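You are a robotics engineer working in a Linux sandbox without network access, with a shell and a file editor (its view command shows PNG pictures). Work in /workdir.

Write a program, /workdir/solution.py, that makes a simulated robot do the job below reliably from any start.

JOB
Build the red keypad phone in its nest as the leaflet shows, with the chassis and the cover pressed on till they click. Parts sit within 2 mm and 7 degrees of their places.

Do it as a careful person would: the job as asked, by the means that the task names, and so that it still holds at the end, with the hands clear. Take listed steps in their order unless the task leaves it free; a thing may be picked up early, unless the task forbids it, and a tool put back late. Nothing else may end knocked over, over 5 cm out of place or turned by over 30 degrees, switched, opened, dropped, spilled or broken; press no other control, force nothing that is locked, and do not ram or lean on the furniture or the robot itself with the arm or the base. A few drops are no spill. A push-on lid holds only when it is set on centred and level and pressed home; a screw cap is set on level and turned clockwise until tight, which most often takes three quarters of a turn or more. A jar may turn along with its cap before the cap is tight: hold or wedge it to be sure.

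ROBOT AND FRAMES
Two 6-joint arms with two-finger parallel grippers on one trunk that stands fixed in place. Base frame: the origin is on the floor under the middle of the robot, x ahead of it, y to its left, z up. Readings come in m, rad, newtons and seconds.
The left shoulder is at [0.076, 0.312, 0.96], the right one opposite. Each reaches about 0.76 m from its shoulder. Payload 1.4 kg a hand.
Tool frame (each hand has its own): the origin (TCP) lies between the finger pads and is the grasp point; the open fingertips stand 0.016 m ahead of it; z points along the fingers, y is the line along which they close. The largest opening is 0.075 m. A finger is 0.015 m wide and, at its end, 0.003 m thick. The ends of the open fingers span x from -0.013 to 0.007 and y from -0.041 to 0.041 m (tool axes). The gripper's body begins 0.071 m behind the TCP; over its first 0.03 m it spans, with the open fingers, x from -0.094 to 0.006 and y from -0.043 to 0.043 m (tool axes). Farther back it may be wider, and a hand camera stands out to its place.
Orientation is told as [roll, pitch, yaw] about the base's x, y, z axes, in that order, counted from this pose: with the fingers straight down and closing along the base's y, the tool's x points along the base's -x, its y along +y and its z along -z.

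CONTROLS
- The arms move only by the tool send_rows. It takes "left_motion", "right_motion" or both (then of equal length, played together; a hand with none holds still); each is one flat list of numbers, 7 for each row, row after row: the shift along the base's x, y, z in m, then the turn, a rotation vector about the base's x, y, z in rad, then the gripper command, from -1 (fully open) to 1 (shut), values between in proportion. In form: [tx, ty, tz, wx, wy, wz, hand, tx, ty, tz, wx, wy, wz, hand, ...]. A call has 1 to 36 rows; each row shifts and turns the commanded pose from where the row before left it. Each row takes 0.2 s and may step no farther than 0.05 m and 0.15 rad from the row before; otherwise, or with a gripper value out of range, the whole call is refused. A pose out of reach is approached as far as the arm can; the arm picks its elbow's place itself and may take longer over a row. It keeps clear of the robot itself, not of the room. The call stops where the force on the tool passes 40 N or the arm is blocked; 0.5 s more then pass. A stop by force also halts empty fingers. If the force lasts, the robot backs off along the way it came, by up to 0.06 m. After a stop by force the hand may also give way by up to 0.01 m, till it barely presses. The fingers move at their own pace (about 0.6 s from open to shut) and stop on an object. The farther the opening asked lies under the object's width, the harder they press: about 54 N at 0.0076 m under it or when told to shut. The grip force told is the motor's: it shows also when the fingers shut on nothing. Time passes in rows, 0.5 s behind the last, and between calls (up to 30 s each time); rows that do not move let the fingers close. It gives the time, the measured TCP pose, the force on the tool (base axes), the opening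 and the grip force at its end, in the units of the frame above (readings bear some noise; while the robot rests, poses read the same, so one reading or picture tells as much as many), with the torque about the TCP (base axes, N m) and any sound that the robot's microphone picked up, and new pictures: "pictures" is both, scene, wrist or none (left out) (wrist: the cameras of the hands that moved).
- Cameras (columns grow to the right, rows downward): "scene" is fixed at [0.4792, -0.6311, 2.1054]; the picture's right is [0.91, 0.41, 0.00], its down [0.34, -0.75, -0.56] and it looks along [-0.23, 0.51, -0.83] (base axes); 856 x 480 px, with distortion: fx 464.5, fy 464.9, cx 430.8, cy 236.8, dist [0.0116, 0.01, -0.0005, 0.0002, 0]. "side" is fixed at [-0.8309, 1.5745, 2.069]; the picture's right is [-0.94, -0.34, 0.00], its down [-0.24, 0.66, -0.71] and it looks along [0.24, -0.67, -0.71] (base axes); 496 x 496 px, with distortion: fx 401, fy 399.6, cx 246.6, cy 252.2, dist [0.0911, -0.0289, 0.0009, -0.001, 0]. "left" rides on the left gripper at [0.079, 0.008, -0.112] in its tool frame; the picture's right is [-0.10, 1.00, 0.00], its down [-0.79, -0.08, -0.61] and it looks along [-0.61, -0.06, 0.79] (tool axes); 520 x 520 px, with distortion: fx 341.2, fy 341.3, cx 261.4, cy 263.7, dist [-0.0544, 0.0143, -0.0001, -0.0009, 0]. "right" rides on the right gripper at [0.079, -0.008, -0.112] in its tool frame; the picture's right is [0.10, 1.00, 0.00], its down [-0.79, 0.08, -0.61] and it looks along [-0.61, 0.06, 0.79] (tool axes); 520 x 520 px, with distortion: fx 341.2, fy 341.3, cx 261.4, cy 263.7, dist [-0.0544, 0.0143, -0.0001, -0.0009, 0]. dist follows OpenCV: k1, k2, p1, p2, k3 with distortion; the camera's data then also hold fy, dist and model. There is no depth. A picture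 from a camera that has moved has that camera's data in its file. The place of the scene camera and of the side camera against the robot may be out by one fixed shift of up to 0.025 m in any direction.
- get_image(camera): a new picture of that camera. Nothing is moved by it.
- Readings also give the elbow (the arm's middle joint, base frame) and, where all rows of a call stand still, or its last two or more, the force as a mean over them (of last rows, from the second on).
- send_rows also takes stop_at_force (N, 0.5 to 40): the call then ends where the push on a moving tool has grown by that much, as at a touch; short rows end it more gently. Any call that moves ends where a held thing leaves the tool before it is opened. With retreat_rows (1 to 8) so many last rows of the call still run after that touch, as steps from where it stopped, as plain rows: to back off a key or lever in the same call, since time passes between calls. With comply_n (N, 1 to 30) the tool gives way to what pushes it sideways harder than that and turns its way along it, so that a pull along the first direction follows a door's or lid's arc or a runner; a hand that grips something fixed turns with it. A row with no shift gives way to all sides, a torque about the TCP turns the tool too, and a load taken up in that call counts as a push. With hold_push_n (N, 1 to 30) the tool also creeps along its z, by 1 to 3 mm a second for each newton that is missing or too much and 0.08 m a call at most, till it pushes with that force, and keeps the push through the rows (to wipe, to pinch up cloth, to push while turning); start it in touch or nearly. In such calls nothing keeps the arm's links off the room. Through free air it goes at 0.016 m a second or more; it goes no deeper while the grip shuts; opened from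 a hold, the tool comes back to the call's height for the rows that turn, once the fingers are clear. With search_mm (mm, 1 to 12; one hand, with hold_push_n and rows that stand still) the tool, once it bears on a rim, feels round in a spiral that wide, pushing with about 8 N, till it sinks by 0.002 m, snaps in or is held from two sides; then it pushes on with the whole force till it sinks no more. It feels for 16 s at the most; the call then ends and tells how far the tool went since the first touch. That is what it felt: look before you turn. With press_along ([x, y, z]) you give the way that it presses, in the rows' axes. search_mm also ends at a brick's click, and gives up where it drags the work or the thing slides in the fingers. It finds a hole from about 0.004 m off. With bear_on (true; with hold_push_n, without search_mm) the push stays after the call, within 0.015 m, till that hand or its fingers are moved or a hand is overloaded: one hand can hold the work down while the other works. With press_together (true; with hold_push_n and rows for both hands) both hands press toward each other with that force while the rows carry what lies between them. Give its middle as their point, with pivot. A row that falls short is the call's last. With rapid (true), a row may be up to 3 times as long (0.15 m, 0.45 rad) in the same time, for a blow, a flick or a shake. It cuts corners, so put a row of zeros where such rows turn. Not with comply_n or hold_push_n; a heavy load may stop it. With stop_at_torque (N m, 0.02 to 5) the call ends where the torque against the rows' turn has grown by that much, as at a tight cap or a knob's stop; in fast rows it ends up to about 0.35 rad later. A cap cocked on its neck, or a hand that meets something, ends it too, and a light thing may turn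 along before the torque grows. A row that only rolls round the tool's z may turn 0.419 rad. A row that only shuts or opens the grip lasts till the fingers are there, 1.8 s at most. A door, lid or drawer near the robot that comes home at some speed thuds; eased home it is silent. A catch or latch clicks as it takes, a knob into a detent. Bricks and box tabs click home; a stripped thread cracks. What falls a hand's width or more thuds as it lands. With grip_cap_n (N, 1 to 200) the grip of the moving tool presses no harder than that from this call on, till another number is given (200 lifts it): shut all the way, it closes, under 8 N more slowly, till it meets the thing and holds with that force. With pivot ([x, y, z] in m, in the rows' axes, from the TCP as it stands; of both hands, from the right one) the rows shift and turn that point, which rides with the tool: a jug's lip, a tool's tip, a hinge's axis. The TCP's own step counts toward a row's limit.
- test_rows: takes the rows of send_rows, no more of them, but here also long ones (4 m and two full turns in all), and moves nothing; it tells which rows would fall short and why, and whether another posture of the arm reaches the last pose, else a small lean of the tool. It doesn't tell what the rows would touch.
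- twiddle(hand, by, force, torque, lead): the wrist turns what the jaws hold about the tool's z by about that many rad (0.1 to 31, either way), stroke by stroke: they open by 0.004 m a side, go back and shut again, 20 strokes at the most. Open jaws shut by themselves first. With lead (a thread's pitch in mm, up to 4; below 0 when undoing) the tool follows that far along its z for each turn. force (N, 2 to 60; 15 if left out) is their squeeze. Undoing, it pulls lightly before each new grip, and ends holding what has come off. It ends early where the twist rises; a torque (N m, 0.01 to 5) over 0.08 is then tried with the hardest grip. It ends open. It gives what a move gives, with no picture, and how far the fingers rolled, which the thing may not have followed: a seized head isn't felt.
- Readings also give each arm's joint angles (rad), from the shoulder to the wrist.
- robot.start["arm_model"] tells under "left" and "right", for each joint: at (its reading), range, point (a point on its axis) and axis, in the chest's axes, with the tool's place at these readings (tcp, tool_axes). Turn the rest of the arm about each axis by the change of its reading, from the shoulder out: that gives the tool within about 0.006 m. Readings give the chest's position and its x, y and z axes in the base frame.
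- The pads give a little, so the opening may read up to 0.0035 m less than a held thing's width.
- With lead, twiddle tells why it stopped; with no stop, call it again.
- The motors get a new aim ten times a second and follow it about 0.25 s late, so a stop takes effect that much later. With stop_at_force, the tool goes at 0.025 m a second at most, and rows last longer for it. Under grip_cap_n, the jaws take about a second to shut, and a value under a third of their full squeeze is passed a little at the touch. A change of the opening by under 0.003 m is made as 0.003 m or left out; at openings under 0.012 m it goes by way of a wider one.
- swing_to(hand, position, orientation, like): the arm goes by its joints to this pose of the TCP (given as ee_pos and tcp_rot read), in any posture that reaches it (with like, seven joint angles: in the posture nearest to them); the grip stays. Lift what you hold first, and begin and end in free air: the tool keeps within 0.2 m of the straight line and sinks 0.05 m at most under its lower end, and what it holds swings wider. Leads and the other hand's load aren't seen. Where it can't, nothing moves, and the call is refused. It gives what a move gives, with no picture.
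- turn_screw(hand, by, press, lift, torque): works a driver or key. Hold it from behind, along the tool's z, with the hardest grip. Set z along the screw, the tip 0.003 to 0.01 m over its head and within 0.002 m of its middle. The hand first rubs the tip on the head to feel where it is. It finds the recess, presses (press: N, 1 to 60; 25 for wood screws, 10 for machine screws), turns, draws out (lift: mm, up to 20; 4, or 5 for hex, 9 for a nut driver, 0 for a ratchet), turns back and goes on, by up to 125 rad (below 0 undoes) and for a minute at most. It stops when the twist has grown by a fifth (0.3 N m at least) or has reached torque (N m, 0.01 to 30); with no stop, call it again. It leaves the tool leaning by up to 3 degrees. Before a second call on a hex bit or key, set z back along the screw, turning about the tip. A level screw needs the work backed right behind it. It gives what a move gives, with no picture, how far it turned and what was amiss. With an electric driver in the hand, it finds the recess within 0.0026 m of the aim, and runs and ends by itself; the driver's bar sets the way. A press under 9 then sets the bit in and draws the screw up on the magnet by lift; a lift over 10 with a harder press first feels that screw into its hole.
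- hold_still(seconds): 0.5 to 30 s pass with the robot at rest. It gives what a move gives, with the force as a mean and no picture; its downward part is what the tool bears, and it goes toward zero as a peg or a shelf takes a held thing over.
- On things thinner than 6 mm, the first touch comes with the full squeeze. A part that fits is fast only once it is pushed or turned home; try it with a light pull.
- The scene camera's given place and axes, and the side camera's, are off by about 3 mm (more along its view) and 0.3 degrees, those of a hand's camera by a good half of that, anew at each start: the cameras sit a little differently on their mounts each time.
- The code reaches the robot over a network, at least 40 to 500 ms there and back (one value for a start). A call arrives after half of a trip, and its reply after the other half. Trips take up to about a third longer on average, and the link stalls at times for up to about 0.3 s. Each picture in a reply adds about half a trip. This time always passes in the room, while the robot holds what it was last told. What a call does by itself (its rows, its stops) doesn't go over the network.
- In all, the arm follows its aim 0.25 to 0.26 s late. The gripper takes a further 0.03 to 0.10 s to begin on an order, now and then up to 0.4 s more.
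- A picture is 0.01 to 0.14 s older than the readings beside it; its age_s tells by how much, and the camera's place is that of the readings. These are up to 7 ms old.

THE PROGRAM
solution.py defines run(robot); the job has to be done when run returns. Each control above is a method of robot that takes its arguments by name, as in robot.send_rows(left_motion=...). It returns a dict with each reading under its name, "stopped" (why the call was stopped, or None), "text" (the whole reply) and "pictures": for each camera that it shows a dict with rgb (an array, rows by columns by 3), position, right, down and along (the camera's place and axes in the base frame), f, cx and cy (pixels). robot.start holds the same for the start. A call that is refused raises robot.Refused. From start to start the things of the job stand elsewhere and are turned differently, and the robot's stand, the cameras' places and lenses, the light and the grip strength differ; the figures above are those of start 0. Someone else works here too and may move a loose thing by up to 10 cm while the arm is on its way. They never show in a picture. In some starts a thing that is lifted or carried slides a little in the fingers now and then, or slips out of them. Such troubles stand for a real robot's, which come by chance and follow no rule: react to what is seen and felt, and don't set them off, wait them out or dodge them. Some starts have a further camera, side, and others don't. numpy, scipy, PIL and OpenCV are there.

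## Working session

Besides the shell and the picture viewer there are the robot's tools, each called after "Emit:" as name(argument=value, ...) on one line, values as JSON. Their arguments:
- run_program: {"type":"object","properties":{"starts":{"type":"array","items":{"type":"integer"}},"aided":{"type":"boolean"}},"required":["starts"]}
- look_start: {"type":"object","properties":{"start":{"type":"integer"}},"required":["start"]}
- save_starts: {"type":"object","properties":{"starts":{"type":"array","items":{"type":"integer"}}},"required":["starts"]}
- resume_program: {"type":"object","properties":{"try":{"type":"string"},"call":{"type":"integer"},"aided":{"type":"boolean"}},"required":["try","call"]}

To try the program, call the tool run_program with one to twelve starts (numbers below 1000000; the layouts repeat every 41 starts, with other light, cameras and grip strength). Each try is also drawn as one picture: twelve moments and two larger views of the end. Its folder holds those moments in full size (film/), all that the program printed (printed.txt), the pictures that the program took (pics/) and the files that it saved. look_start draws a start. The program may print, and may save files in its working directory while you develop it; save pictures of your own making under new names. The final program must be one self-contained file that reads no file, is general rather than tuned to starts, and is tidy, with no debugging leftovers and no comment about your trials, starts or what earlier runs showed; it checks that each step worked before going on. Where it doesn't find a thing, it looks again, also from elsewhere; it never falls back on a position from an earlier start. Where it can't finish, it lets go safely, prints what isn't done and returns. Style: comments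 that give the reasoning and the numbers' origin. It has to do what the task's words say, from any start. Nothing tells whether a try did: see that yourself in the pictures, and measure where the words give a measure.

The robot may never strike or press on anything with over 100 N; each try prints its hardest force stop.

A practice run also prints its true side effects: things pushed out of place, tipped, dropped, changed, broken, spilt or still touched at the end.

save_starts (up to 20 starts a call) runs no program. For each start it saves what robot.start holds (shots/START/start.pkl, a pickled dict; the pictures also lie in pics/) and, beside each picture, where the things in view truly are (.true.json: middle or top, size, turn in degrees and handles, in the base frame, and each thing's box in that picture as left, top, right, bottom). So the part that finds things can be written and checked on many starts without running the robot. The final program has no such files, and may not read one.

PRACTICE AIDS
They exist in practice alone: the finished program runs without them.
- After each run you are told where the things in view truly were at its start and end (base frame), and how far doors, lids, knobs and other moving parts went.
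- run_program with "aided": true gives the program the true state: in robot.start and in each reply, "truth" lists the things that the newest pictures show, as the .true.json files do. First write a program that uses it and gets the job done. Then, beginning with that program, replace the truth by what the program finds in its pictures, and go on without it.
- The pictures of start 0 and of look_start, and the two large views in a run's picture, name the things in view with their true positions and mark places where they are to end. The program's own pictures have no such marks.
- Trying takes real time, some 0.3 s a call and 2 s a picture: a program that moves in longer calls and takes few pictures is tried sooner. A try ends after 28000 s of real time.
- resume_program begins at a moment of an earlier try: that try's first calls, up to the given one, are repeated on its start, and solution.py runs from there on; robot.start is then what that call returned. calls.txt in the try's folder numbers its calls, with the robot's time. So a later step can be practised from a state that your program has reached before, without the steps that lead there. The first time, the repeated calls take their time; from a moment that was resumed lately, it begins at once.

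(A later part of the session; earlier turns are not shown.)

```bash
cd /workdir && cat src/30_vision.py
```

```text
# ------------------------------------------------------------------ seeing

SURE = (0, 0, 0, 0, 0, 0)


def tints(rgb):
    """Colours as log ratios of red and blue to green, which shade leaves alone, and log brightness."""
    logs = np.log(np.asarray(rgb, np.float32) + 12)
    return np.stack([logs[..., 0] - logs[..., 1], logs[..., 2] - logs[..., 1], logs.mean(-1)], -1)


def hues(rgb):
    """Tints with the brightness played down: a shadow can reverse its step at an edge, but not the hue's."""
    return tints(rgb) * np.float32([1, 1, 0.4])


class Thing:
    """A rigid thing: its shape, and its place in the frame of its host.

    The host is what carries it (a mat, the nest, the chassis, a hand), or None for what lies
    on the bench. Pictures may move the place away from the expected one as far as the doubt
    allows: the standard deviations of three shifts (mm) and three turns (degrees), in its own axes.
    """

    def __init__(self, name, shape, place, doubt=SURE, host=None):
        self.name, self.shape = name, shape
        self.put(place, doubt, host)

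    def put(self, place, doubt, host=None):
        self.place, self.expected, self.host = place, place, host
        self.doubt = np.array(doubt, float) * [MM, MM, MM, DEG, DEG, DEG]

    def lay(self, frame, doubt, host=None):
        """The same for a place in the base frame."""
        self.put(inverse(host.frame) @ frame if host else frame, doubt, host)

    def chain(self):
        return [self] + (self.host.chain() if self.host else [])

    @property
    def frame(self):
        return self.host.frame @ self.place if self.host else self.place


class View:
    """One picture of a hand's camera; the camera is a Thing riding on the hand."""

    def __init__(self, picture, camera, opening):
        self.camera, self.opening, self.cast = camera, opening, np.zeros(3)
        self.rgb = picture['rgb']
        self.size = np.array(self.rgb.shape[1::-1])
        self.focal = np.array([picture['f'], picture.get('fy', picture['f'])])
        self.centre = np.array([picture['cx'], picture['cy']])
        self.dist = np.array(picture.get('dist', np.zeros(5)), float)
        self.smooth = cv2.GaussianBlur(self.rgb.astype(np.float32), (0, 0), 0.6)
        self.free = self.free_of_hand()
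        # How much darker a pixel is than its surroundings, scaled to compare with the step at an edge.
        light = np.log(self.smooth.mean(2) + 12)
        self.darkness = 250 * (cv2.GaussianBlur(light, (0, 0), 2.5) - cv2.GaussianBlur(light, (0, 0), 0.9))

    def pin(self, thing):
        """Keep this view where it is against a thing, whatever the hand does next."""
        self.camera = Thing('eye', None, inverse(thing.frame) @ self.camera.frame, SURE, thing)
        return self

    def pixels(self, points):
        """Where points, given in the camera's axes, show in the picture."""
        depth = np.maximum(points[..., 2], 1e-3)
        x, y = np.clip(points[..., 0] / depth, -2, 2), np.clip(points[..., 1] / depth, -2, 2)
        k1, k2, p1, p2, k3 = self.dist
        r2 = x * x + y * y
        gain = 1 + r2 * (k1 + r2 * (k2 + r2 * k3))
        bent = np.stack([x * gain + 2 * p1 * x * y + p2 * (r2 + 2 * x * x),
                         y * gain + p1 * (r2 + 2 * y * y) + 2 * p2 * x * y], -1)
        return bent * self.focal + self.centre

    def project(self, points):
        return self.pixels(apply(inverse(self.camera.frame), points))

    def free_of_hand(self, margin=3):
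        """Mask of the pixels that neither fingers nor gripper body hide."""
        hidden = np.zeros(self.rgb.shape[:2], np.uint8)
        for side in (-1, 1):
            for piece in FINGER_PIECES:
                corners = finger_points(piece, side, self.opening)
                outline = self.pixels(apply(inverse(self.camera.place), corners))
                cv2.fillConvexPoly(hidden, cv2.convexHull(np.round(outline).astype(np.int32)), 1)
        hidden[int(self.centre[1] + BODY_BELOW * self.focal[1]):] = 1
        hidden[[0, -1]] = hidden[:, [0, -1]] = 1
        return cv2.dilate(hidden, np.ones((2 * margin + 1,) * 2, np.uint8)) == 0

    def shows(self, pixels):
        index = np.clip(np.round(pixels), 0, self.size - 1).astype(int)
        return self.free[index[..., 1], index[..., 0]]

    def colours(self, pixels):
        grid = pixels.astype(np.float32)
        return cv2.remap(self.smooth, grid[..., 0], grid[..., 1], cv2.INTER_CUBIC,
                         borderMode=cv2.BORDER_REPLICATE)


def cast(things, origin, rays):
    """Trace rays through the things' blocks: (length, colour, thing index) of the first hits."""
    length = np.where(rays[:, 2] < 0, (BENCH_Z - origin[2]) / np.minimum(rays[:, 2], -1e-6), 1e3)
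    colour = np.tile(np.array(BENCH, float), (len(rays), 1))
    owner = np.full(len(rays), -1)
    for number, thing in enumerate(things):
        shape, back = thing.shape, inverse(thing.frame)
        start = apply(back, origin)
        local = rays @ back[:3, :3].T
        rate = 1 / np.where(np.abs(local) < 1e-9, 1e-9, local)
        a, b = (shape.low.min(0) - start) * rate, (shape.high.max(0) - start) * rate
        near = np.nonzero(np.minimum(a, b).max(1) <= np.maximum(a, b).min(1))[0]
        if not len(near):
            continue
        low, high, middle, straight, radius, wall = (values[:len(shape.colour)] for values in (
            shape.low, shape.high, shape.middle, shape.straight, shape.radius, shape.wall))
        a, b = (low - start) * rate[near, None], (high - start) * rate[near, None]
        entries = np.minimum(a, b)
        entry, leave = entries.max(2), np.maximum(a, b).min(2)
        on_top = entries[..., 2] == entry
        # How far inside the rounded outline the ray is, on entering and on leaving a block.
        inside = []
        for way in (entry, leave):
            beyond = np.abs(start[:2] + way[..., None] * local[near, None, :2] - middle) - straight
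            outside = np.maximum(beyond, 0)
            inside.append(radius - np.hypot(outside[..., 0], outside[..., 1]) - np.minimum(beyond.max(2), 0))
        hits = (entry <= leave) & (entry > 0) & (np.maximum(*inside) > -1e-7)
        hollow = inside[0] > wall
        on_top = np.where(hollow, inside[1] > 1e-6, on_top)
        entry = np.where(hits, np.where(hollow, leave, entry), np.inf)
        block, rows = entry.argmin(1), np.arange(len(near))
        first = entry[rows, block] < length[near]
        rows, block, near = rows[first], block[first], near[first]
        length[near], owner[near] = entry[rows, block], number
        colour[near] = shape.colour[block] * np.where(on_top[rows, block], 1, SIDE_SHADE)[:, None]
    return length, colour, owner


class Edges:
    """The points of the things' edges that a view should show, with the colour step at each."""

    def __init__(self, view, things, tracked=None):
        self.view, self.things = view, things
        camera = view.camera.frame
        found = []
        for number, thing in enumerate(things):
            if tracked is not None and thing not in tracked:
                continue
            shape, to_camera = thing.shape, inverse(camera) @ thing.frame
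            points = apply(to_camera, shape.points)
            pixels = view.pixels(points)
            along = view.pixels(apply(to_camera, shape.points + shape.along * shape.spacing[:, None])) - pixels
            spacing = np.linalg.norm(along, axis=1) + 1e-9
            # About one point in 3.5 px: closer ones would only repeat each other.
            keep = (points[:, 2] > 0.03) & view.shows(pixels) & (shape.lot < spacing / (3.5 if shape.size[0] > 0.03 else 1.5))
            normal = along[keep, ::-1] / spacing[keep, None] * [-1, 1]
            found.append((np.full(keep.sum(), number), np.nonzero(keep)[0], points[keep], normal, shape.lines[keep]))
        owner, index, points, normal, lines = (np.concatenate(column) for column in zip(*found))
        across = np.array([-2.2, -0.7, 0.7, 2.2])
        rays = np.repeat((points / points[:, 2:])[:, None], 4, 1)
        rays[..., :2] += normal[:, None] * across[:, None] / view.focal
        depth, colour, hit = cast(things, camera[:3, 3], rays.reshape(-1, 3) @ camera[:3, :3].T)
        depth, colour, hit = depth.reshape(-1, 4), colour.reshape(-1, 4, 3), hit.reshape(-1, 4)
        steps = np.diff(hues(colour), axis=1)
        # The three steps' strengths, in brightness or in hue, on the scale of the colour values.
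        sizes = np.maximum(np.linalg.norm(np.diff(colour, axis=1), axis=2), 300 * np.linalg.norm(steps[..., :2], axis=2))
        strength, beside = sizes[:, 1], sizes[:, [0, 2]].max(1)
        seen = (hit[:, 1:3] == owner[:, None]).any(1) & (depth[:, 1:3].min(1) > points[:, 2] - 1.5 * MM)
        # A second edge right beside this one would pull it off its place.
        keep = seen & np.choose(lines + 1, [colour.max((1, 2)) < 180, (strength > 45) & (beside < 0.6 * strength),
                                            sizes.max(1) < 45])
        strength[lines != 0], beside[lines != 0] = 120, 0
        self.owner, self.index, self.normal = owner[keep], index[keep], normal[keep]
        self.lines = lines[keep]
        self.step = steps[keep, 1] / (np.linalg.norm(steps[keep, 1], axis=1, keepdims=True) + 1e-9)
        self.trust = np.minimum(strength[keep] / 120, 1) / (1 + 3 * beside[keep] / strength[keep])
        self.local = np.zeros((len(self.owner), 3))
        for number in np.unique(self.owner):
            mine = self.owner == number
            self.local[mine] = things[number].shape.points[self.index[mine]]
            self.trust[mine] *= things[number].shape.trust[self.index[mine]]

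    def in_camera(self):
        points, back = np.zeros_like(self.local), inverse(self.view.camera.frame)
        for number in np.unique(self.owner):
            mine = self.owner == number
            points[mine] = apply(back @ self.things[number].frame, self.local[mine])
        return points

    def search(self, reach):
        """Find each edge in the picture, up to reach pixels to either side."""
        pixels = self.view.pixels(self.in_camera())
        across = np.arange(-reach - 1, reach + 1.01, 0.5)
        line = pixels[:, None] + self.normal[:, None] * across[:, None]
        sideways = (self.normal[:, ::-1] * [1, -1])[:, None]
        profile = sum(self.view.colours(line + sideways * shift) for shift in (-1, 0, 1)) / 3
        size = np.linalg.norm(profile[:, 2:] - profile[:, :-2], axis=2)
        hue = hues(np.maximum(profile, 0))
        slope = cv2.blur(hue[:, 2:] - hue[:, :-2], (3, 1))
        match = (slope * self.step[:, None]).sum(2) / (np.linalg.norm(slope, axis=2) + 1e-6)
        score = size * np.clip(0.3 + match, 0, 1)
        grid = line[:, 1:-1].astype(np.float32)
        shade = cv2.remap(self.view.darkness, grid[..., 0], grid[..., 1], cv2.INTER_CUBIC) * self.lines[:, None]
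        score = np.where(self.lines[:, None], shade.clip(0), score)
        middle = score[:, 1:-1]
        peaks = (middle >= score[:, :-2]) & (middle > score[:, 2:]) & self.view.shows(line[:, 2:-2])
        ranked = np.sqrt(middle) * peaks * np.exp(-0.5 * (across[2:-2] / reach) ** 2)
        best, rows = ranked.argmax(1) + 1, np.arange(len(pixels))
        before, peak, after = score[rows, best - 1], score[rows, best], score[rows, best + 1]
        fine = np.clip(0.25 * (before - after) / np.minimum(before - 2 * peak + after, -1e-6), -0.5, 0.5)
        self.found = pixels + self.normal * (across[best + 1] + fine)[:, None]
        self.weight = self.trust * (ranked.max(1) > 0) * np.clip((peak - 4) / 16, 0, 1)

    def misses(self):
        return ((self.view.pixels(self.in_camera()) - self.found) * self.normal).sum(1)

    def slopes(self, free):
        """How each miss changes with a step of each of the free things."""
        camera, points = self.view.camera, self.in_camera()
        push = np.c_[self.normal * self.view.focal, np.zeros(len(points))] / points[:, 2:]
        push[:, 2] = -(push[:, :2] * points[:, :2]).sum(1) / points[:, 2]
        columns = []
        for thing in free:
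            moved = np.array([thing in other.chain() for other in self.things], float)[self.owner]
            moved -= thing in camera.chain()
            to_thing = inverse(thing.frame) @ camera.frame
            local_push = push @ to_thing[:3, :3].T * moved[:, None]
            columns += [local_push, np.cross(apply(to_thing, points), local_push)]
        return np.hstack(columns)

    def agreement(self, thing=None, within=1.0):
        """(share, number) of the expected edge points that the picture has where they should be."""
        mine = np.ones(len(self.owner), bool) if thing is None else self.owner == self.things.index(thing)
        good = (np.abs(self.misses()) < within) & (self.weight > 0.25 * self.trust) & mine
        return self.trust[good].sum() / max(self.trust[mine].sum(), 1e-6), int(good.sum())


def fit_views(views, things, free, reaches, tracked=None, blur=1.0):
    """Move the free things, within their doubt, till the edges lie on those of the pictures.

    Neighbouring points err together, so each counts as if it were good to blur pixels only.
    """
    firmness = np.concatenate([1 / np.maximum(thing.doubt, 1e-7) ** 2 for thing in free])
    for number, reach in enumerate(reaches):
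        if number == 0 or reaches[number - 1] > 3:
            found = [edges for edges in (Edges(view, things, tracked) for view in views) if len(edges.owner) >= 8]
        if not found:
            break
        for edges in found:
            edges.search(reach)
        for scale in (reach / 2, reach / 3, reach / 4):
            misses, slopes, weight = (np.concatenate(column) for column in zip(
                *[(edges.misses(), edges.slopes(free), edges.weight) for edges in found]))
            weight = weight / (1 + (misses / scale) ** 2) ** 2 / (blur * max(1, reach / 3)) ** 2
            off = np.concatenate([step_between(thing.expected, thing.place) for thing in free])
            normal = slopes.T @ (slopes * weight[:, None]) + np.diag(firmness)
            steps = -np.linalg.solve(normal, slopes.T @ (weight * misses) + firmness * off)
            for thing, step in zip(free, steps.reshape(-1, 6)):
                thing.place = nudged(thing.place, step)
    return found


def fit(view, things, free, reaches, tracked=None):
    """The same for one picture: its edges, or None if it should show too few."""
    found = fit_views([view], things, free, reaches, tracked)
    return found[0] if found else None


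def likeness(edges, points, pick, blur):
    """How well the picture bears out the picked edge points, for each set of places in the camera's axes."""
    view = edges.view
    blurred = cv2.GaussianBlur(hues(view.smooth), (0, 0), blur)
    slope = np.dstack([cv2.Sobel(blurred, -1, 1, 0), cv2.Sobel(blurred, -1, 0, 1)]) / 8
    slope *= view.free[..., None] / (np.linalg.norm(slope, axis=2, keepdims=True) + 0.035 / blur)
    shades = [cv2.GaussianBlur((sign * view.darkness).clip(0), (0, 0), 0.7 * blur) for sign in (1, -1)]
    slope = np.dstack([slope, *(view.free * shade / (shade + 10) for shade in shades)])
    lines = edges.lines[pick, None]
    wanted = np.c_[(edges.normal[pick, :, None] * edges.step[pick, None]).reshape(-1, 6) * (lines == 0), lines == [1, -1]]
    wanted = wanted.astype(np.float32)
    scores = []
    for batch in np.array_split(points, 1 + len(points) // 500):
        index = np.clip(np.round(view.pixels(batch)), 0, view.size - 1).astype(int)
        scores.append(np.maximum(np.einsum('tpc,pc->tp', slope[index[..., 1], index[..., 0]], wanted), 0).mean(1))
    return np.concatenate(scores)


def strongest(edges, count):
    """A spread of the most trusted edge points."""
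    return np.argsort(-edges.trust * (1 + np.cos(np.arange(len(edges.trust)) * 2.4)))[:count]


def camera_turns(view, things, span, tracked=None, count=3):
    """The turns of the camera, up to span about each axis, that best lay the edges on the picture."""
    edges = Edges(view, things, tracked)
    if len(edges.owner) < 8:
        return []
    pick = strongest(edges, 220)
    # 0.8 degrees are 5 px, the width of the blurred edges; a roll moves them half as far.
    tilts, rolls = (np.arange(-round(span / step), round(span / step) + 1) * step
                    for step in (0.8 * DEG, 1.6 * DEG))
    turns = np.stack(np.meshgrid(tilts, tilts, rolls), -1).reshape(-1, 3)
    scores = likeness(edges, edges.in_camera()[pick].astype(np.float32) @ turn(turns).astype(np.float32), pick, 2.5)
    best = []
    while len(best) < count and scores.max() > 0:
        best.append(turns[scores.argmax()])
        scores[np.linalg.norm((turns - best[-1]) * [1, 1, 0.5], axis=1) < 1.7 * DEG] = 0
    return best


def slide_to_fit(views, things, part, sag=0.0):
    """Try the part at all shifts and turns in its own plane, up to three times its doubt, and lower by up to sag."""
    # Steps of about a pixel at the part's rim.
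    pace = np.array([0.4 * MM, 0.4 * MM, 0.8 * MM, 0.8 * MM / np.hypot(*part.shape.size[:2])])
    doubt = np.maximum(part.doubt[[0, 1, 2, 5]], pace / 3)
    counts = np.minimum(np.round(3 * doubt / pace), [12, 12, 0, 6])
    ranges = [np.arange(-count - more, count + 1) for count, more in zip(counts, [0, 0, round(sag / pace[2]), 0])]
    steps = np.stack(np.meshgrid(*ranges), -1).reshape(-1, 4) * pace
    scores = np.full(len(steps), 1e-9)
    for view in views:
        edges = Edges(view, things, [part])
        if len(edges.owner) >= 4:
            pick = strongest(edges, 120)
            moved = edges.local[pick] @ turn(steps[:, 3:] * [0, 0, -1]) + steps[:, None, :3]
            scores += likeness(edges, apply(inverse(view.camera.frame) @ part.frame, moved).astype(np.float32), pick, 0.7)
    part.place = part.place @ flat_pose(*steps[(scores * (1 - 0.01 * ((steps / doubt) ** 2).sum(1))).argmax()])
```

```bash
cd /workdir && cat src/35_find.py; cat tools/verdict.py tools/ch.py tools/ed.py; python tools/verdict.py 048; python tools/ch.py
```

```text
# ----------------------------------------------------------------- finding

def colour_cast(views):
    """What a camera adds to the tints, judged by the bench, which fills most of a view from above."""
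    seen = np.concatenate([tints(view.smooth[view.free][::7]) for view in views]) - tints(BENCH)
    cast_now = np.zeros(3)
    for width in (0.25, 0.15, 0.08):
        cast_now = np.median(seen[np.abs(seen - cast_now)[:, :2].max(1) < width], 0)
    return cast_now


def unlikeness(seen, colour):
    """0 for the same colour, 1 for another one. Glare pales strong colours, shadows darken all."""
    wanted = tints(colour)
    off = seen - wanted
    spread = 0.09 + 0.3 * np.hypot(wanted[..., 0], wanted[..., 1])
    return 1 - np.exp(-0.5 * ((off[..., :2] ** 2).sum(-1) / spread ** 2 + (off[..., 2] / 0.55) ** 2))


def top_grid(part, count, share=1.0):
    """A grid of points over this share of a part's top, in its own frame."""
    steps = np.linspace(-share / 2, share / 2, count)
    x, y = np.meshgrid(steps * part.shape.size[0], steps * part.shape.size[1])
    return np.c_[x.ravel(), y.ravel(), np.full(count * count, part.shape.high[0, 2])]


def resemblance(view, things, part):
    """How far (0 to 1) the picture has the part's colours rather than those of what is behind it."""
    spots, eye = apply(part.frame, top_grid(part, 15, 0.85)), view.camera.frame[:3, 3]
    _, colours, owner = cast(things, eye, spots - eye)
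    behind = hues(cast([thing for thing in things if thing is not part], eye, spots - eye)[1])
    pixels = view.project(spots)
    seen = hues(view.colours(pixels[None]).clip(0))[0] - view.cast * [1, 1, 0.4]
    # 0 at the colour behind, 1 at the part's; a spot counts by how much these two differ.
    step = hues(colours) - behind
    weight = (step ** 2).sum(1) + 1e-9
    share = np.clip(((seen - behind) * step).sum(1) / weight, 0, 1)
    weight = np.minimum(weight, 0.1) * (owner == things.index(part)) * view.shows(pixels)
    return (share * weight).sum() / (weight.sum() + 0.05)


def heights(things, points):
    """The height of the topmost surface over each point of the bench."""
    above = np.r_[points[:, :2].mean(0), 50]
    rays = np.c_[points[:, :2], np.full(len(points), BENCH_Z)] - above
    return above[2] + rays[:, 2] * cast(things, above, rays)[0]


def rested(things, part, frame):
    """How the part lies when it is let down on the things at this frame's x, y and turn."""
    level = flat_pose(*frame[:2, 3], 0, yaw_of(frame))
    grid = top_grid(part, 15, 0.95) * [1, 1, 0]
    # Its underside is the plane that is lowest at its middle of all those that clear the things.
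    z, *slope = linprog([1, 0, 0], -np.c_[np.ones(len(grid)), grid[:, :2]], -heights(things, apply(level, grid)),
                        bounds=[(None, None), (-1, 1), (-1, 1)]).x
    return level @ pose(turn(np.arctan([slope[1], -slope[0], 0])), [0, 0, z])


def sightings(view, group, others, area, cell, count=3):
    """Likely places (score, frame) of group[0], with what it carries, in the area (x0, x1, y0, y1).

    The picture is laid flat on the level of the thing's top, and the thing's colours as seen
    from above are slid over it at every turn. A cell counts as far as it looks more like the
    thing than like the grounds; a band round the thing counts against it if it looks alike too.
    """
    thing = group[0]
    frame, size = thing.frame, thing.shape.size
    radius = np.hypot(*size[:2]) / 2 + 3 * cell
    half = int(radius / cell)
    xs, ys = (np.arange(low - half * cell, high + half * cell, cell) for low, high in (area[:2], area[2:]))
    level = frame[2, 3] + thing.shape.high[0, 2]
    grid = np.stack(np.broadcast_arrays(xs[:, None], ys, level), -1)
    pixels, eye = view.project(grid), view.camera.frame[:3, 3]
    seen, shown = tints(view.colours(pixels)) - view.cast, view.shows(pixels)
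    behind = cast(others, eye, (grid - eye).reshape(-1, 3))[1].reshape(grid.shape)
    grounds = [behind, BENCH] + [BLUE] * bool(others and thing.name not in KITS)
    ground = np.min([unlikeness(seen, colour) for colour in grounds], 0)

    steps = np.arange(-2 * half, 2 * half + 1) * cell / 2
    spots = apply(frame, np.stack(np.broadcast_arrays(steps[:, None], steps, size[2]), -1).reshape(-1, 3))
    above = frame[:3, 3] + [0, 0, 50]
    _, colours, owner = cast(group, above, spots - above)
    covered = (owner >= 0).reshape(len(steps), -1).astype(np.float32)
    palette, which, amount = np.unique(colours[owner >= 0], axis=0, return_inverse=True, return_counts=True)
    layers = []
    for number, colour in enumerate(palette):
        gain = (ground - unlikeness(seen, colour)) * shown
        if amount[number] >= 8:
            stencil = np.zeros(len(owner), np.float32)
            stencil[np.nonzero(owner >= 0)[0][which.ravel() == number]] = 1
            # The small marks tell which way round the thing lies, so they count the more.
            layers.append((gain, stencil.reshape(covered.shape) * min(3, float(amount.max() / amount[number]) ** 0.5)))
        if number == amount.argmax():
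            layers.append((-np.maximum(gain, 0), cv2.dilate(covered, np.ones((9, 9))) - covered))

    turn_step = min(15 * DEG, 1.5 * cell / radius)
    yaws = np.linspace(-np.pi, np.pi, 2 * int(np.pi / turn_step), endpoint=False)
    best, best_yaw = -np.inf, 0
    for yaw in yaws:
        warp = cv2.getRotationMatrix2D((2 * half, 2 * half), yaw / DEG, 1)
        score = sum(cv2.matchTemplate(gain.astype(np.float32), cv2.blur(cv2.warpAffine(stencil, warp, covered.shape),
                                                                        (3, 3))[::2, ::2], cv2.TM_CCORR)
                    for gain, stencil in layers) / covered.sum() * 4
        best, best_yaw = np.maximum(best, score), np.where(score > best, yaw, best_yaw)
    found = []
    rows, columns = np.indices(best.shape)
    while len(found) < count and best.max() > 0.1:
        row, column = np.unravel_index(best.argmax(), best.shape)
        found.append((best.max(), flat_pose(xs[row + half], ys[column + half], frame[2, 3], best_yaw[row, column])))
        best[np.hypot(rows - row, columns - column) * cell < size[:2].min() / 2 + cell] = 0
    return found


def settle_camera(views):
    """Correct the camera's place on the hand by the outline of the open fingers in these views."""
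    view, camera = views[0], views[0].camera
    # The dark fingers stay put while the ground changes, so the brightest picture shows them clean.
    bright = np.max([other.smooth.max(2) for other in views], 0)
    corners = np.array([finger_points(FINGER_OUTLINE, side, view.opening) for side in (-1, 1)])
    spots = [(a, b, share) for a, b, count in ((0, 1, 5), (1, 2, 25), (3, 4, 20), (4, 5, 15), (0, 3, 2))
             for share in np.linspace(0.15, 0.8, count)]
    points = np.concatenate([[side[a] + (side[b] - side[a]) * share for a, b, share in spots] for side in corners])
    ahead = points + 1e-3 * np.concatenate([[side[b] - side[a] for a, b, _ in spots] for side in corners])
    inner = np.repeat([finger_points([(0, 2, -10)], side, view.opening)[0] for side in (-1, 1)], len(spots), 0)
    given, step = camera.place, np.zeros(6)
    firmness = np.repeat([1 / (1.5 * MM) ** 2, 1 / (0.17 * DEG) ** 2], 3)

    def shown(where, step):
        return view.pixels(apply(inverse(nudged(given, step)), where))

    for reach in (14, 10, 8, 6, 4, 3, 2, 2):
        pixels = shown(points, step)
        normal = (shown(ahead, step) - pixels)[:, ::-1] * [-1, 1]
        normal *= np.sign(((pixels - shown(inner, step)) * normal).sum(1, keepdims=True))
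        normal /= np.linalg.norm(normal, axis=1, keepdims=True)
        across = np.arange(-reach, reach + 0.01, 0.25)
        grid = (pixels[:, None] + normal[:, None] * across[:, None]).astype(np.float32)
        profile = cv2.remap(bright, grid[..., 0], grid[..., 1], cv2.INTER_CUBIC)
        rise = np.gradient(profile, axis=1) * (profile < 170)
        peak = np.maximum(rise - 0.7 * rise.max(1, keepdims=True), 0) + 1e-9
        peak *= np.abs(across - across[rise.argmax(1), None]) < 1.5
        misses = -(peak * across).sum(1) / peak.sum(1)
        weight = 4 * (rise.max(1) > 4) / (1 + (misses / (reach / 8 + 0.1)) ** 2)
        slopes = np.stack([((shown(points, step + 1e-5 * unit) - pixels) * normal).sum(1) / 1e-5 for unit in np.eye(6)], 1)
        step -= np.linalg.solve(slopes.T @ (slopes * weight[:, None]) + np.diag(firmness),
                                slopes.T @ (weight * misses) + firmness * step)
    camera.put(nudged(given, step), SURE, camera.host)
    for other in views:
        other.free = other.free_of_hand()
import sys; sys.path.insert(0,'/workdir/tools')
from lib import *
for d in sorted(glob.glob(f'/workdir/runs/{sys.argv[1]}*')):
    run=d.split('/')[-1]; last={}
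    for n,name,kw,o in replies(run):
        for t in o.get('truth') or []: last[t['name']]=(n,t)
    sh=last['face shell'][1]; c=np.array(sh['centre'][:2])*1e3; out=[]
    for s in STEPS[1:]:
        if s.part not in last: out.append(s.part+' ?'); continue
        n,t=last[s.part]; want=c+[s.seat[1],-s.seat[0]]; e=np.array(t['centre'][:2])*1e3-want
        if np.abs(e).max()>1.6 or t.get('tilt',0)>1 or abs(t['yaw']+90)>3: out.append(f"{s.part}@{n} {np.round(e,0)} y{t['yaw']:.0f} t{t.get('tilt',0)}")
    print(run,n,'; '.join(out[:4]))
import re,glob,sys,numpy as np
def vec(s): return np.array([float(v) for v in re.findall(r'-?\d+\.\d+',s)])
for f in sorted(glob.glob('/workdir/runs/04[0-9]_*/log.txt')+glob.glob('/workdir/runs/05[0-9]_*/log.txt')):
    t=open(f).read()
    if '=== step 6' not in t or '=== step 5' not in t: continue
    b=t.split('=== step 5')[1].split('=== step 6')[0]; c=t.split('=== step 6')[1].split('=== step 7')[0]
    r=[l for l in b.split('\n') if '] rest' in l]
    if not r: continue
    bo=vec(r[-1].split('rest')[1])[:6]
    print(f.split('/')[-2],'board',bo[[0,1,5]])
    for l in c.split('\n'):
        m=re.search(r'\] (down|rest) +(\[.*?\])',l)
        if m:
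            v=vec(m.group(2)); print('     ',m.group(1),v,'rel',np.round((v-bo)[[0,1,5]],1),re.search(r'T\[.*\]',l).group(0) if 'T[' in l else '')
        if 'pressed' in l: print('     ',l.split(']',1)[1], 'touches',c.count('] touch'))
def sub(f,a,b,n=1):
    f='/workdir/'+f; s=open(f).read(); assert s.count(a)>=1,(f,a); open(f,'w').write(s.replace(a,b) if n==0 else s.replace(a,b,n))
def cut(f,a,b,new):
    f='/workdir/'+f; s=open(f).read(); i=s.index(a); j=s.index(b,i) if b else len(s); open(f,'w').write(s[:i]+new+s[j:])
048_start129 1499 
048_start132 928 
048_start133 1169 test card@1169 [2. 0.] y-92 t3
048_start134 1235 
048_start135 431 chassis@431 [0. 0.] y-91 t2; vibration motor@430 [ 101. -255.] y-97 t0; torch lamp@430 [  90. -244.] y-97 t0; camera@431 [ 119. -201.] y-97 t0
048_start137 667 
048_start138 652 vibration motor@615 [ 0. -2.] y-90 t17
048_start140 236 microphone@236 [ 0. -0.] y-90 t90; earpiece@236 [107. 238.] y-79 t0; keypad@236 [ 59. 220.] y-79 t0; display@236 [ 42. 254.] y-79 t0
048_start141 897 
048_start142 952 
048_start144 874 test card@874 [-3.  1.] y-96 t4
048_start145 2031 chassis@2031 [-176.  -73.] y76 t0; vibration motor@2031 [ 117. -226.] y-88 t0; torch lamp@2030 [  99. -215.] y-88 t0; camera@2031 [ 121. -171.] y-88 t0
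040_start102 board [ 0.4 -0.1 -0. ]
      down [-1.4  0.6  1.6  0.3 -0.2 -0.1] rel [-1.8  0.7 -0.1] T[385 -88 13 y-90 t1]
      rest [-1.3  0.5  1.7 -0.7 -0.7 -0.1] rel [-1.7  0.6 -0.1] T[385 -88 13 y-90 t1]
      rest [-1.3 -0.   1.4 -0.8 -0.3 -0.6] rel [-1.7  0.1 -0.6] T[384 -88 13 y-90 t1]
       pressed [-1.3  0.3 -1.1 -0.0 -0.0 -0.6] T[384 -90 12 y-90 t0] touches 1
040_start107 board [ 0.2  0.3 -0.2]
      down [-0.9 -0.2  2.4  0.3  0.5 -0. ] rel [-1.1 -0.5  0.2] T[433 -39 15 y-90 t1]
      rest [-1.2 -0.7  0.3 -0.   0.4  0.8] rel [-1.4 -1.   1. ] T[433 -40 13 y-91 t0]
       pressed [-1.4  0.4 -0.7 -0.0  0.0 -0.2] T[434 -40 12 y-90 t0] touches 1
040_start112 board [-0.3 -0.4 -0.1]
      down [ 1.3 -0.6  3.   0.3  0.1 -0.1] rel [ 1.6 -0.2  0. ] T[433 59 15 y-90 t1]
      rest [-0.3 -0.1  0.5 -0.4 -0.1  0. ] rel [0.  0.3 0.1] T[434 60 13 y-90 t0]
       pressed [-0.5  0.2 -0.6 -0.0 -0.0 -0.2] T[434 61 12 y-90 t0] touches 1
040_start117 board [-0.6 -0.3 -0.2]
      down [ 0.3  3.1  4.4  0.6 -0.   0.1] rel [0.9 3.4 0.3] T[387 10 16 y-90 t1]
      down [ 0.4  0.7  1.5  0.3 -0.1 -0.3] rel [ 1.   1.  -0.1] T[385 10 14 y-90 t1]
      rest [-0.3  0.5  2.  -0.7  0.6 -0.4] rel [ 0.3  0.8 -0.2] T[385 10 12 y-91 t2]
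      rest [ 0.5  0.1  1.6 -1.   0.7 -0.1] rel [1.1 0.4 0.1] T[384 9 12 y-90 t2]
      rest [ 0.4  0.1  1.6 -1.6  0.8 -0.2] rel [1.  0.4 0. ] T[384 9 12 y-90 t2]
      down [ 2.1  2.5  3.4  0.4 -0.3  0. ] rel [2.7 2.8 0.2] T[387 8 15 y-90 t1]
      down [-0.   0.2  2.9  0.1 -0.2 -0.2] rel [0.6 0.5 0. ] T[384 10 15 y-90 t0]
      rest [ 0.2 -1.   1.6 -2.2 -0.5  0.4] rel [ 0.8 -0.7  0.6] T[383 10 13 y-90 t0]
      rest [ 0.3 -1.   1.  -1.3 -0.2  0.2] rel [ 0.9 -0.7  0.4] T[383 10 13 y-90 t0]
       pressed [-0.3 -0.4 -0.6 -0.0 -0.0  0.1] T[384 10 12 y-90 t0] touches 1
040_start121 board [ 0.7  0.5 -0.3]
      down [ 0.4  1.   2.   0.1 -0.1 -0.1] rel [-0.3  0.5  0.2] T[485 61 15 y-90 t1]
      rest [-0.2  1.1 -0.7 -0.2  0.1 -0.4] rel [-0.9  0.6 -0.1] T[485 61 13 y-90 t0]
       pressed [-0.1  0.9 -0.7  0.0 -0.0 -0.4] T[484 60 12 y-90 t0] touches 1
040_start82 board [-0.6 -0.1 -0.2]
      down [ 1.   1.5  3.2  0.1 -0.2 -0.1] rel [1.6 1.6 0.1] T[486 61 16 y-91 t1]
      rest [ 0.4 -0.3  0.9 -1.   0.4 -1. ] rel [ 1.  -0.2 -0.8] T[484 60 12 y-91 t2]
       pressed [ 0.7 -0.3 -0.6 -0.0  0.0 -0.2] T[484 60 12 y-90 t0] touches 2
040_start83 board [-0.2  0.7 -0.4]
      down [-0.7  0.6  0.4 -0.   0.2 -0. ] rel [-0.5 -0.1  0.4] T[435 111 13 y-90 t1]
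      rest [-0.9  0.5  0.6 -0.7 -0.2  0.2] rel [-0.7 -0.2  0.6] T[435 111 13 y-90 t0]
       pressed [-0.8  0.3 -0.6  0.0 -0.0 -0.0] T[434 111 12 y-90 t0] touches 1
040_start84 board [ 0.2 -0.2  0.5]
      down [-2.3 -0.   4.4 -0.   0.3  0. ] rel [-2.5  0.2 -0.5] T[384 13 16 y-90 t1]
      rest [ 0.  -0.3  0.8 -0.9  0.2  0.3] rel [-0.2 -0.1 -0.2] T[384 10 13 y-90 t0]
       pressed [ 0.5  0.3 -0.3 -0.0  0.0  0.0] T[384 10 12 y-90 t0] touches 1
040_start89 board [-0.2  0.5 -0.2]
      down [ 1.   1.5  2.9  0.4 -0.4 -0.1] rel [1.2 1.  0.1] T[436 10 16 y-90 t1]
      rest [-0.2  0.   0.  -0.2 -0.2  0.1] rel [ 0.  -0.5  0.3] T[434 11 13 y-90 t0]
       pressed [ 0.5  0.3 -0.7 -0.0 -0.0  0.0] T[434 10 12 y-89 t0] touches 1
040_start90 board [0.5 0.1 0.1]
      down [-1.   2.9  3.1  0.6 -0.  -0. ] rel [-1.5  2.8 -0.1] T[387 -89 15 y-90 t1]
      down [-0.1  0.7  1.2  0.  -0.1  0. ] rel [-0.6  0.6 -0.1] T[385 -89 12 y-90 t1]
      rest [-0.4  0.3  0.5 -0.6  0.1  0.2] rel [-0.9  0.2  0.1] T[384 -90 13 y-90 t0]
       pressed [-0.4  0.4 -0.7  0.0  0.0  0.1] T[384 -90 12 y-90 t0] touches 1
040_start95 board [-0.5  0.7  0.2]
      down [ 0.8 -1.2  2.3  0.1  0.2 -0.2] rel [ 1.3 -1.9 -0.4] T[433 -41 14 y-90 t1]
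      rest [-1.9  2.6  0.5  1.1  0.2  0.2] rel [-1.4  1.9  0. ] T[435 -39 15 y-90 t1]
      rest [-2.4  3.2 -0.   1.   0.3  0.1] rel [-1.9  2.5 -0.1] T[435 -39 15 y-90 t1]
      rest [-2.3  3.  -0.2  0.8  0.  -0.1] rel [-1.8  2.3 -0.3] T[435 -39 15 y-90 t1]
      down [ 0.7  0.1  2.6  0.1 -0.2 -0.2] rel [ 1.2 -0.6 -0.4] T[434 -42 16 y-90 t1]
      rest [ 0.9  0.5  3.1 -1.7  1.4 -0.4] rel [ 1.4 -0.2 -0.6] T[426 -41 15 y-86 t3]
      rest [-0.9  1.8 -0.3 -0.7 -0.3  0.1] rel [-0.4  1.1 -0.1] T[394 -43 1 y-65 t12]
      down [-1.6 -1.8  2.6  0.3 -0.7  0.5] rel [-1.1 -2.5  0.3] T[432 -38 13 y-90 t2]
      down [ 0.3  1.   1.9  0.1  0.4 -0.1] rel [ 0.8  0.3 -0.3] T[435 -40 14 y-90 t1]
      rest [ 0.3  1.2  1.4 -0.7 -0.2 -0. ] rel [ 0.8  0.5 -0.2] T[435 -40 12 y-90 t2]
041_start126 board [ 0.8  0.4 -0.3]
041_start127 board [ 0.4  0.6 -0.3]
      down [-0.1  0.7  0.2 -0.1 -0.3  0. ] rel [-0.5  0.1  0.3] T[385 10 13 y-90 t1]
      rest [-0.4  0.7  0.5 -0.3 -0.3  0.3] rel [-0.8  0.1  0.6] T[385 10 13 y-90 t0]
       pressed {'snap'} T[385 10 13 y-90 t0] touches 1
041_start128 board [-0.3 -0.5 -0.2]
      down [-0.5 -0.1 -0.  -0.1 -0.1 -0.4] rel [-0.2  0.4 -0.2] T[384 10 13 y-90 t0]
      rest [-0.5 -0.1  0.1 -0.4  0.1 -0.2] rel [-0.2  0.4  0. ] T[384 10 13 y-90 t0]
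       pressed {'snap'} T[384 10 13 y-90 t0] touches 1
048_start129 board [ 0.8 -0.7  0.2]
      down [-0.1 -0.5  1.   0.  -0.2  0.3] rel [-0.9  0.2  0.1] T[384 -89 13 y-89 t1]
      rest [ 0.1 -0.1  1.1 -1.1 -0.4  1. ] rel [-0.7  0.6  0.8] T[384 -89 12 y-89 t2]
       pressed set() T[385 -90 12 y-89 t2] touches 4
      rest [ 0.8 -0.7  0.4  0.6 -0.3  0.8] rel [0.  0.  0.6] T[383 -91 14 y-89 t0]
      down [-0.4  0.4  3.2  0.3 -1.8 -0.2] rel [-1.2  1.1 -0.4] T[384 -88 12 y-90 t2]
      down [ 0.7 -0.1  1.2 -0.1  0.3 -0. ] rel [-0.1  0.6 -0.2] T[384 -89 13 y-90 t1]
      down [-0.8  1.8  4.1  0.7 -0.2 -0.2] rel [-1.6  2.5 -0.4] T[386 -88 15 y-90 t1]
      down [-1.   1.5  4.1  0.4  0.   0.2] rel [-1.8  2.2  0. ] T[385 -87 15 y-90 t1]
      down [-1.1  1.4  3.2  0.   0.4  0. ] rel [-1.9  2.1 -0.2] T[385 -87 15 y-90 t1]
      down [-0.1  1.4  4.1  0.6  0.  -0.3] rel [-0.9  2.1 -0.5] T[385 -88 15 y-90 t1]
      rest [-0.9  1.6  3.1 -2.3 -1.  -0.1] rel [-1.7  2.3 -0.3] T[386 -88 13 y-90 t3]
      rest [ 2.   1.5  2.7 -0.8  0.4  0.6] rel [1.2 2.2 0.4] T[386 -91 14 y-89 t2]
      rest [ 0.4 -0.7  0.9 -0.3  0.6  0.5] rel [-0.4  0.   0.3] T[384 -90 13 y-90 t0]
       pressed {'snap'} T[384 -90 13 y-90 t0] touches 4
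048_start132 board [-0.4 -0.7  0.1]
      down [0.3 0.  1.9 0.  0.6 0.2] rel [0.7 0.7 0.1] T[434 -39 15 y-90 t0]
      down [-1.8  0.4  0.9  0.  -0.5  0.3] rel [-1.4  1.1  0.2] T[435 -37 13 y-90 t1]
      down [ 0.8 -0.3  0.6 -0.1  0.2  0. ] rel [ 1.2  0.4 -0.1] T[434 -40 13 y-90 t1]
      rest [ 0.8 -0.3  0.5 -0.5  0.8  0. ] rel [ 1.2  0.4 -0.1] T[434 -40 13 y-90 t0]
       pressed {'snap'} T[434 -40 13 y-90 t0] touches 1
048_start133 board [-0.3 -0.5  0.3]
      down [-0.7  0.8  1.7  0.2 -0.2  0.1] rel [-0.4  1.3 -0.2] T[485 61 15 y-90 t0]
      down [-1.1  0.7  1.6  0.1 -0.2  0.1] rel [-0.8  1.2 -0.2] T[485 61 15 y-90 t0]
      down [ 0.5  1.2  1.6  0.1 -0.3 -0.1] rel [ 0.8  1.7 -0.4] T[485 60 15 y-90 t0]
      down [ 0.6  1.   1.7 -0.1 -0.1 -0.1] rel [ 0.9  1.5 -0.4] T[485 60 15 y-90 t1]
      down [ 0.9  1.   1.4  0.1 -0.4 -0.2] rel [ 1.2  1.5 -0.5] T[485 60 15 y-90 t0]
      down [ 0.2  0.1  1.7 -0.2  0.1  0. ] rel [ 0.5  0.6 -0.3] T[484 60 15 y-90 t1]
      rest [-0.6 -0.5  0.8 -0.6 -1.   0.4] rel [-0.3  0.   0.1] T[484 61 12 y-89 t2]
       pressed {'snap'} T[483 61 13 y-90 t0] touches 2
048_start134 board [-0.1  0.4 -0.1]
      down [ 0.7 -1.5  5.1  0.2 -2.1 -0.5] rel [ 0.8 -1.9 -0.4] T[383 14 12 y-90 t2]
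      down [-0.8 -0.8  3.9 -0.1 -1.9  0.1] rel [-0.7 -1.2  0.2] T[383 15 11 y-90 t3]
      down [ 0.2 -0.   3.4  0.6  0.6 -0.8] rel [ 0.3 -0.4 -0.7] T[384 14 11 y-90 t3]
      down [-1.5 -0.7  3.3 -0.3  0.7 -0.7] rel [-1.4 -1.1 -0.6] T[384 16 11 y-90 t3]
      down [-0.8  1.   3.3 -0.1 -0.8 -0.2] rel [-0.7  0.6 -0.1] T[385 14 11 y-90 t3]
      down [-0.3  1.8  2.7  0.5 -0.6 -0.6] rel [-0.2  1.4 -0.5] T[386 14 11 y-90 t3]
      rest [-2.2  1.8  2.1 -0.5 -2.1 -0.5] rel [-2.1  1.4 -0.4] T[386 15 11 y-90 t3]
      rest [-2.6  1.8  1.9 -0.2 -1.8 -0.7] rel [-2.5  1.4 -0.6] T[386 15 11 y-90 t3]
      rest [-2.4  1.9  2.3  0.3 -2.3 -0.5] rel [-2.3  1.5 -0.4] T[386 15 11 y-90 t3]
      down [ 0.   0.2  2.1  0.1 -0.6 -0. ] rel [ 0.1 -0.2  0.1] T[385 11 15 y-90 t1]
      down [ 1.2 -0.2  1.1 -0.4  0.3  0. ] rel [ 1.3 -0.6  0.1] T[384 10 13 y-90 t1]
      rest [ 1.4 -0.6  1.3  0.5  0.5  0.2] rel [ 1.5 -1.   0.3] T[384 9 12 y-90 t2]
       pressed set() T[384 10 12 y-90 t2] touches 4
      rest [-0.1  0.4  0.4  0.4 -0.  -0.7] rel [ 0.   0.  -0.6] T[384 11 14 y-91 t0]
      down [-0.3  0.6  1.5 -0.1 -0.5  0.2] rel [-0.2  0.2  0.3] T[385 12 15 y-90 t0]
      down [ 0.1  0.1  1.6 -0.  -0.6 -0.2] rel [ 0.2 -0.3 -0.1] T[384 11 15 y-90 t0]
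      rest [ 0.7 -0.9  0.4 -1.1 -0.2 -0. ] rel [ 0.8 -1.3  0.1] T[383 10 13 y-90 t0]
       pressed {'snap'} T[383 10 13 y-90 t0] touches 4
048_start135 board [ 0.3 -0.1 -0.1]
      down [ 0.3 -0.5  0.7 -0.2  0.2 -0.1] rel [ 0.  -0.4  0. ] T[384 -40 13 y-90 t1]
      rest [-0.1 -0.3  0.8 -0.8  1.1 -0.2] rel [-0.4 -0.2 -0.1] T[384 -39 12 y-90 t2]
       pressed set() T[384 -39 12 y-90 t2] touches 3
048_start137 board [ 0.2  0.3 -0.1]
      down [-0.8 -0.1  0.1 -0.3 -0.2  0.2] rel [-1.  -0.4  0.3] T[384 11 12 y-90 t1]
      rest [-0.2 -0.2  0.6 -0.8  0.4  0.4] rel [-0.4 -0.5  0.5] T[384 11 13 y-90 t0]
       pressed {'snap'} T[384 11 13 y-90 t0] touches 1
048_start138 board [ 0.6 -0.3 -0.4]
      down [ 0.2  0.2 -0.  -0.1  0.1 -0. ] rel [-0.4  0.5  0.4] T[384 10 13 y-90 t1]
      rest [ 0.1  0.3  0.4 -0.3 -0.1  0. ] rel [-0.5  0.6  0.4] T[384 9 13 y-90 t0]
       pressed {'snap'} T[384 9 13 y-90 t0] touches 1
048_start141 board [ 0.4  0.1 -0.2]
      down [ 0.5 -0.4  0.9  0.3 -0.1  0.3] rel [ 0.1 -0.5  0.5] T[384 11 12 y-90 t1]
      rest [ 0.6 -0.6  0.5 -0.6  0.6  0.3] rel [ 0.2 -0.7  0.5] T[384 11 13 y-90 t0]
       pressed {'snap'} T[384 11 13 y-90 t0] touches 1
048_start142 board [ 0.  -0.6  0.5]
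      down [-0.1  0.5  2.7  0.3 -0.6  0. ] rel [-0.1  1.1 -0.5] T[435 -40 14 y-90 t1]
      down [-1.2  0.2  2.9 -0.2  0.5  0.1] rel [-1.2  0.8 -0.4] T[434 -38 15 y-90 t1]
      down [ 0.4 -0.3  1.4 -0.1 -0.5  0. ] rel [ 0.4  0.3 -0.5] T[434 -39 13 y-90 t2]
      rest [-0.3 -0.2  1.3 -1.3 -0.3  0.1] rel [-0.3  0.4 -0.4] T[434 -39 12 y-90 t2]
       pressed {'snap'} T[434 -40 13 y-90 t0] touches 2
048_start144 board [ 0.7  0.1 -0.1]
      down [-0.6  0.3  0.8  0.1 -1.2  0. ] rel [-1.3  0.2  0.1] T[434 61 13 y-90 t0]
      rest [-0.2  0.3 -0.2  0.4 -0.5 -0.1] rel [-0.9  0.2  0. ] T[434 61 13 y-90 t0]
       pressed {'snap'} T[433 61 13 y-89 t0] touches 1
048_start145 board [ 0.5 -0.7  0.1]
```

```bash
cd /workdir && for s in 129 132 133 134 135 142; do echo == $s; awk '/=== step 6/,/=== step 7/' runs/048_start$s/log.txt | grep -E '\] (grip|over|hover|down|held)' | head -8 | cut -c1-200; done; grep -rn "search_mm" dev/ *.py 2>/dev/null | head; ls dev
```

```text
== 129
[313|87|598] grip right 180 0 direct
[323|91|614] held  [-0.1 -0.1 -0.5  0.1  0.2 -0.3] slant 0 (0.74 277) opening -0.50 20.80 T[282 -398 0 y-156 t4]
[324|92|619] over  [-2.0  1.7 20.1  0.2  0.3  0.0] slid [-0.0 -0.0 -0.0 -0.1 -0.0 -0.0] (0.72 248) T[386 -87 34 y-90 t1]
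[328|93|626] hover [ 0.1 -0.1  5.6  0.3 -0.2  0.2] slid [-0.0  0.0 -0.0 -0.0 -0.1 -0.0] (0.72 248) T[384 -90 18 y-89 t1]
[334|94|632] down  [-0.1 -0.5  1.0  0.0 -0.2  0.3] slid [ 0.1 -0.0 -0.0 -0.1 -0.6  0.1] (0.72 242) T[384 -89 13 y-89 t1]
[392|103|734] held  [ 1.0 -0.1  0.1 -0.6  0.2  0.0] slant 0 (0.73 250) opening -0.30 22.30 T[385 -90 12 y-89 t2]
[402|106|755] grip right 180 0 direct
[414|110|778] held  [-1.0 -0.1 -0.2  0.1  0.1  0.2] slant 0 (0.67 256) opening -0.30 22.60 T[498 -89 0 y-58 t0]
== 132
[407|85|715] grip right 180 0 direct
[417|89|738] held  [ 0.3 -0.1  0.6 -0.3  0.2  0.1] slant 0 (0.76 279) opening -0.40 21.90 T[288 -307 3 y66 t0]
[419|90|748] over  [ 0.2  1.2 20.6  0.3  0.2 -0.4] slid [-0.1 -0.1 -0.1  0.2 -0.1 -0.0] (0.76 266) T[435 -40 32 y-90 t1]
[421|91|753] hover [ 1.0 -0.7  6.2 -0.2 -0.1 -0.1] slid [-0.1 -0.1 -0.1 -0.0  0.0 -0.0] (0.79 273) T[433 -40 18 y-90 t1]
[436|92|770] down  [0.3 0.0 1.9 0.0 0.6 0.2] slid [-0.2 -0.1 -0.1  0.0  0.8 -0.0] (0.79 277) T[434 -39 15 y-90 t0]
[446|93|781] hover [-1.0 -1.1  4.2  0.1  0.0 -0.1] slid [-0.2 -0.0 -0.1  0.1  0.9 -0.0] (0.77 266) T[433 -38 17 y-90 t1]
[458|94|794] down  [-1.8  0.4  0.9  0.0 -0.5  0.3] slid [-0.1 -0.1 -0.1  0.0  0.3 -0.0] (0.78 275) T[435 -37 13 y-90 t1]
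[462|95|800] hover [ 0.5  1.0  6.1 -0.2 -0.3 -0.1] slid [-0.1 -0.1 -0.1 -0.1  0.0 -0.1] (0.75 268) T[435 -40 18 y-90 t1]
== 133
[334|81|590] grip left 0 5 direct
[350|85|623] held  [ 0.5 -0.0 -0.4 -0.3  0.0  0.3] slant 0 (0.84 357) opening -0.40 22.90 T[349 34 0 y41 t0]
[351|86|630] over  [ 0.2  0.1 21.8  1.0  0.4  0.6] slid [ 0.0 -0.0  0.0  0.4 -0.1  0.1] (0.83 316) T[484 60 34 y-89 t1]
[366|87|646] hover [-1.0  1.1  5.9  0.2 -0.1  0.4] slid [-0.0 -0.0  0.0  0.3 -0.1  0.1] (0.82 322) T[485 61 19 y-90 t1]
[378|88|659] down  [-0.7  0.8  1.7  0.2 -0.2  0.1] slid [ 0.0 -0.0  0.0  0.3 -0.2  0.1] (0.83 314) T[485 61 15 y-90 t0]
[381|89|664] hover [ 1.9 -1.1  5.0 -0.1  0.2 -0.1] slid [ 0.0 -0.0 -0.0  0.4 -0.2  0.1] (0.81 306) T[483 59 18 y-90 t1]
[384|90|668] hover [-0.3  0.5  5.9 -0.2  0.3 -0.1] slid [-0.0 -0.0  0.0  0.3 -0.2  0.0] (0.83 325) T[485 61 19 y-90 t1]
[403|91|687] down  [-1.1  0.7  1.6  0.1 -0.2  0.1] slid [ 0.0 -0.0  0.0  0.3 -0.4  0.0] (0.82 300) T[485 61 15 y-90 t0]
== 134
[235|63|396] grip right 180 0 direct
[245|67|414] held  [-0.4 -0.1  0.7 -0.7  0.1  0.2] slant 0 (0.66 240) opening -0.50 22.10 T[243 -308 3 y-89 t0]
[246|68|420] over  [11.5 10.2 18.4 -0.5 -1.5  0.6] slid [ 2.7  0.0 -0.1  0.1 -0.8  0.7] (0.47 135) T[394 3 26 y-90 t1]
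[261|69|437] hover [-0.0  0.6  6.7  0.2 -0.8 -0.2] slid [ 2.6  0.0 -0.1  0.2 -1.8  0.7] (0.45 141) T[385 14 15 y-91 t1]
[278|70|452] down  [ 0.7 -1.5  5.1  0.2 -2.1 -0.5] slid [ 2.8 -0.2 -0.1  0.9 -3.7  0.0] (0.49 145) T[383 14 12 y-90 t2]
[286|71|460] hover [-0.7 -1.0  4.5  0.1 -1.9  0.6] slid [ 3.0  0.0 -0.1  1.1 -5.8  0.5] (0.5 148) T[383 15 12 y-90 t2]
[300|72|473] down  [-0.8 -0.8  3.9 -0.1 -1.9  0.1] slid [ 3.1 -0.0 -0.2  0.9 -8.0  0.5] (0.47 142) T[383 15 11 y-90 t3]
[310|73|482] hover [-0.0 -0.6  3.9 -0.5 -1.9  0.0] slid [  3.1  -0.0  -0.2   0.7 -10.1   0.4] (0.51 152) T[384 14 12 y-90 t2]
== 135
[212|61|408] grip right 0 0 staged
[223|65|432] held  [ 0.6  0.1  0.8 -0.1 -0.2 -0.2] slant 0 (0.8 353) opening -0.40 24.80 T[226 -278 3 y-42 t0]
[231|66|453] grip left 0 5 direct
[337|71|596] grip left 0 0 direct
[348|75|616] held  [ 0.4 -0.1  0.1  0.1 -0.3  0.0] slant 0 (0.81 378) opening -0.40 24.00 T[250 20 0 y0 t0]
[349|76|622] over  [ 1.7 -1.2 21.0  0.2  0.7 -0.1] slid [-0.1 -0.0 -0.0 -0.1  0.3  0.0] (0.79 311) T[383 -41 34 y-90 t1]
[358|77|633] hover [-2.3  1.5  5.5 -0.2 -0.2  0.1] slid [-0.1 -0.0  0.0 -0.2  0.2 -0.0] (0.79 318) T[386 -37 19 y-90 t1]
[371|78|647] hover [-0.0 -1.2  5.0 -0.1  0.0 -0.2] slid [-0.1  0.0  0.0 -0.1  0.2  0.0] (0.81 315) T[383 -39 18 y-90 t1]
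== 142
[267|72|536] grip right 0 0 staged
[278|76|554] held  [-1.5  0.1  0.5  0.1  0.3 -0.1] slant 0 (0.77 320) opening -0.50 20.80 T[448 -395 0 y-8 t0]
[285|77|570] grip right 180 0 direct
[300|81|598] held  [-0.1  0.1  0.8  0.6  0.1 -0.1] slant 0 (0.72 276) opening -0.50 21.60 T[308 55 0 y150 t0]
[301|82|605] over  [-5.4  0.3 21.4 -0.0  0.8 -0.0] slid [-0.0  0.1 -0.1 -0.3 -0.2 -0.1] (0.73 248) T[435 -33 33 y-90 t1]
[316|83|624] hover [-0.1  0.8  4.3 -0.2  0.2 -0.1] slid [-0.1 -0.0 -0.0 -0.5  0.2 -0.1] (0.74 254) T[435 -40 15 y-90 t2]
[334|84|642] down  [-0.1  0.5  2.7  0.3 -0.6  0.0] slid [ 0.1 -0.0 -0.0 -0.8 -0.2  0.0] (0.75 255) T[435 -40 14 y-90 t1]
[342|85|652] hover [-0.1 -1.1  6.2  0.4  0.1  0.1] slid [-0.0  0.0 -0.1 -0.4  0.0 -0.0] (0.72 247) T[433 -39 18 y-90 t1]
exp1.py
exp10.py
exp11.py
exp12.py
exp13.py
exp14.py
exp15.py
exp16.py
exp2.py
exp3.py
exp4.py
exp5.py
exp6.py
exp7.py
exp8.py
exp9.py
hooks.py
photo.py
photo2.py
run1.py
```

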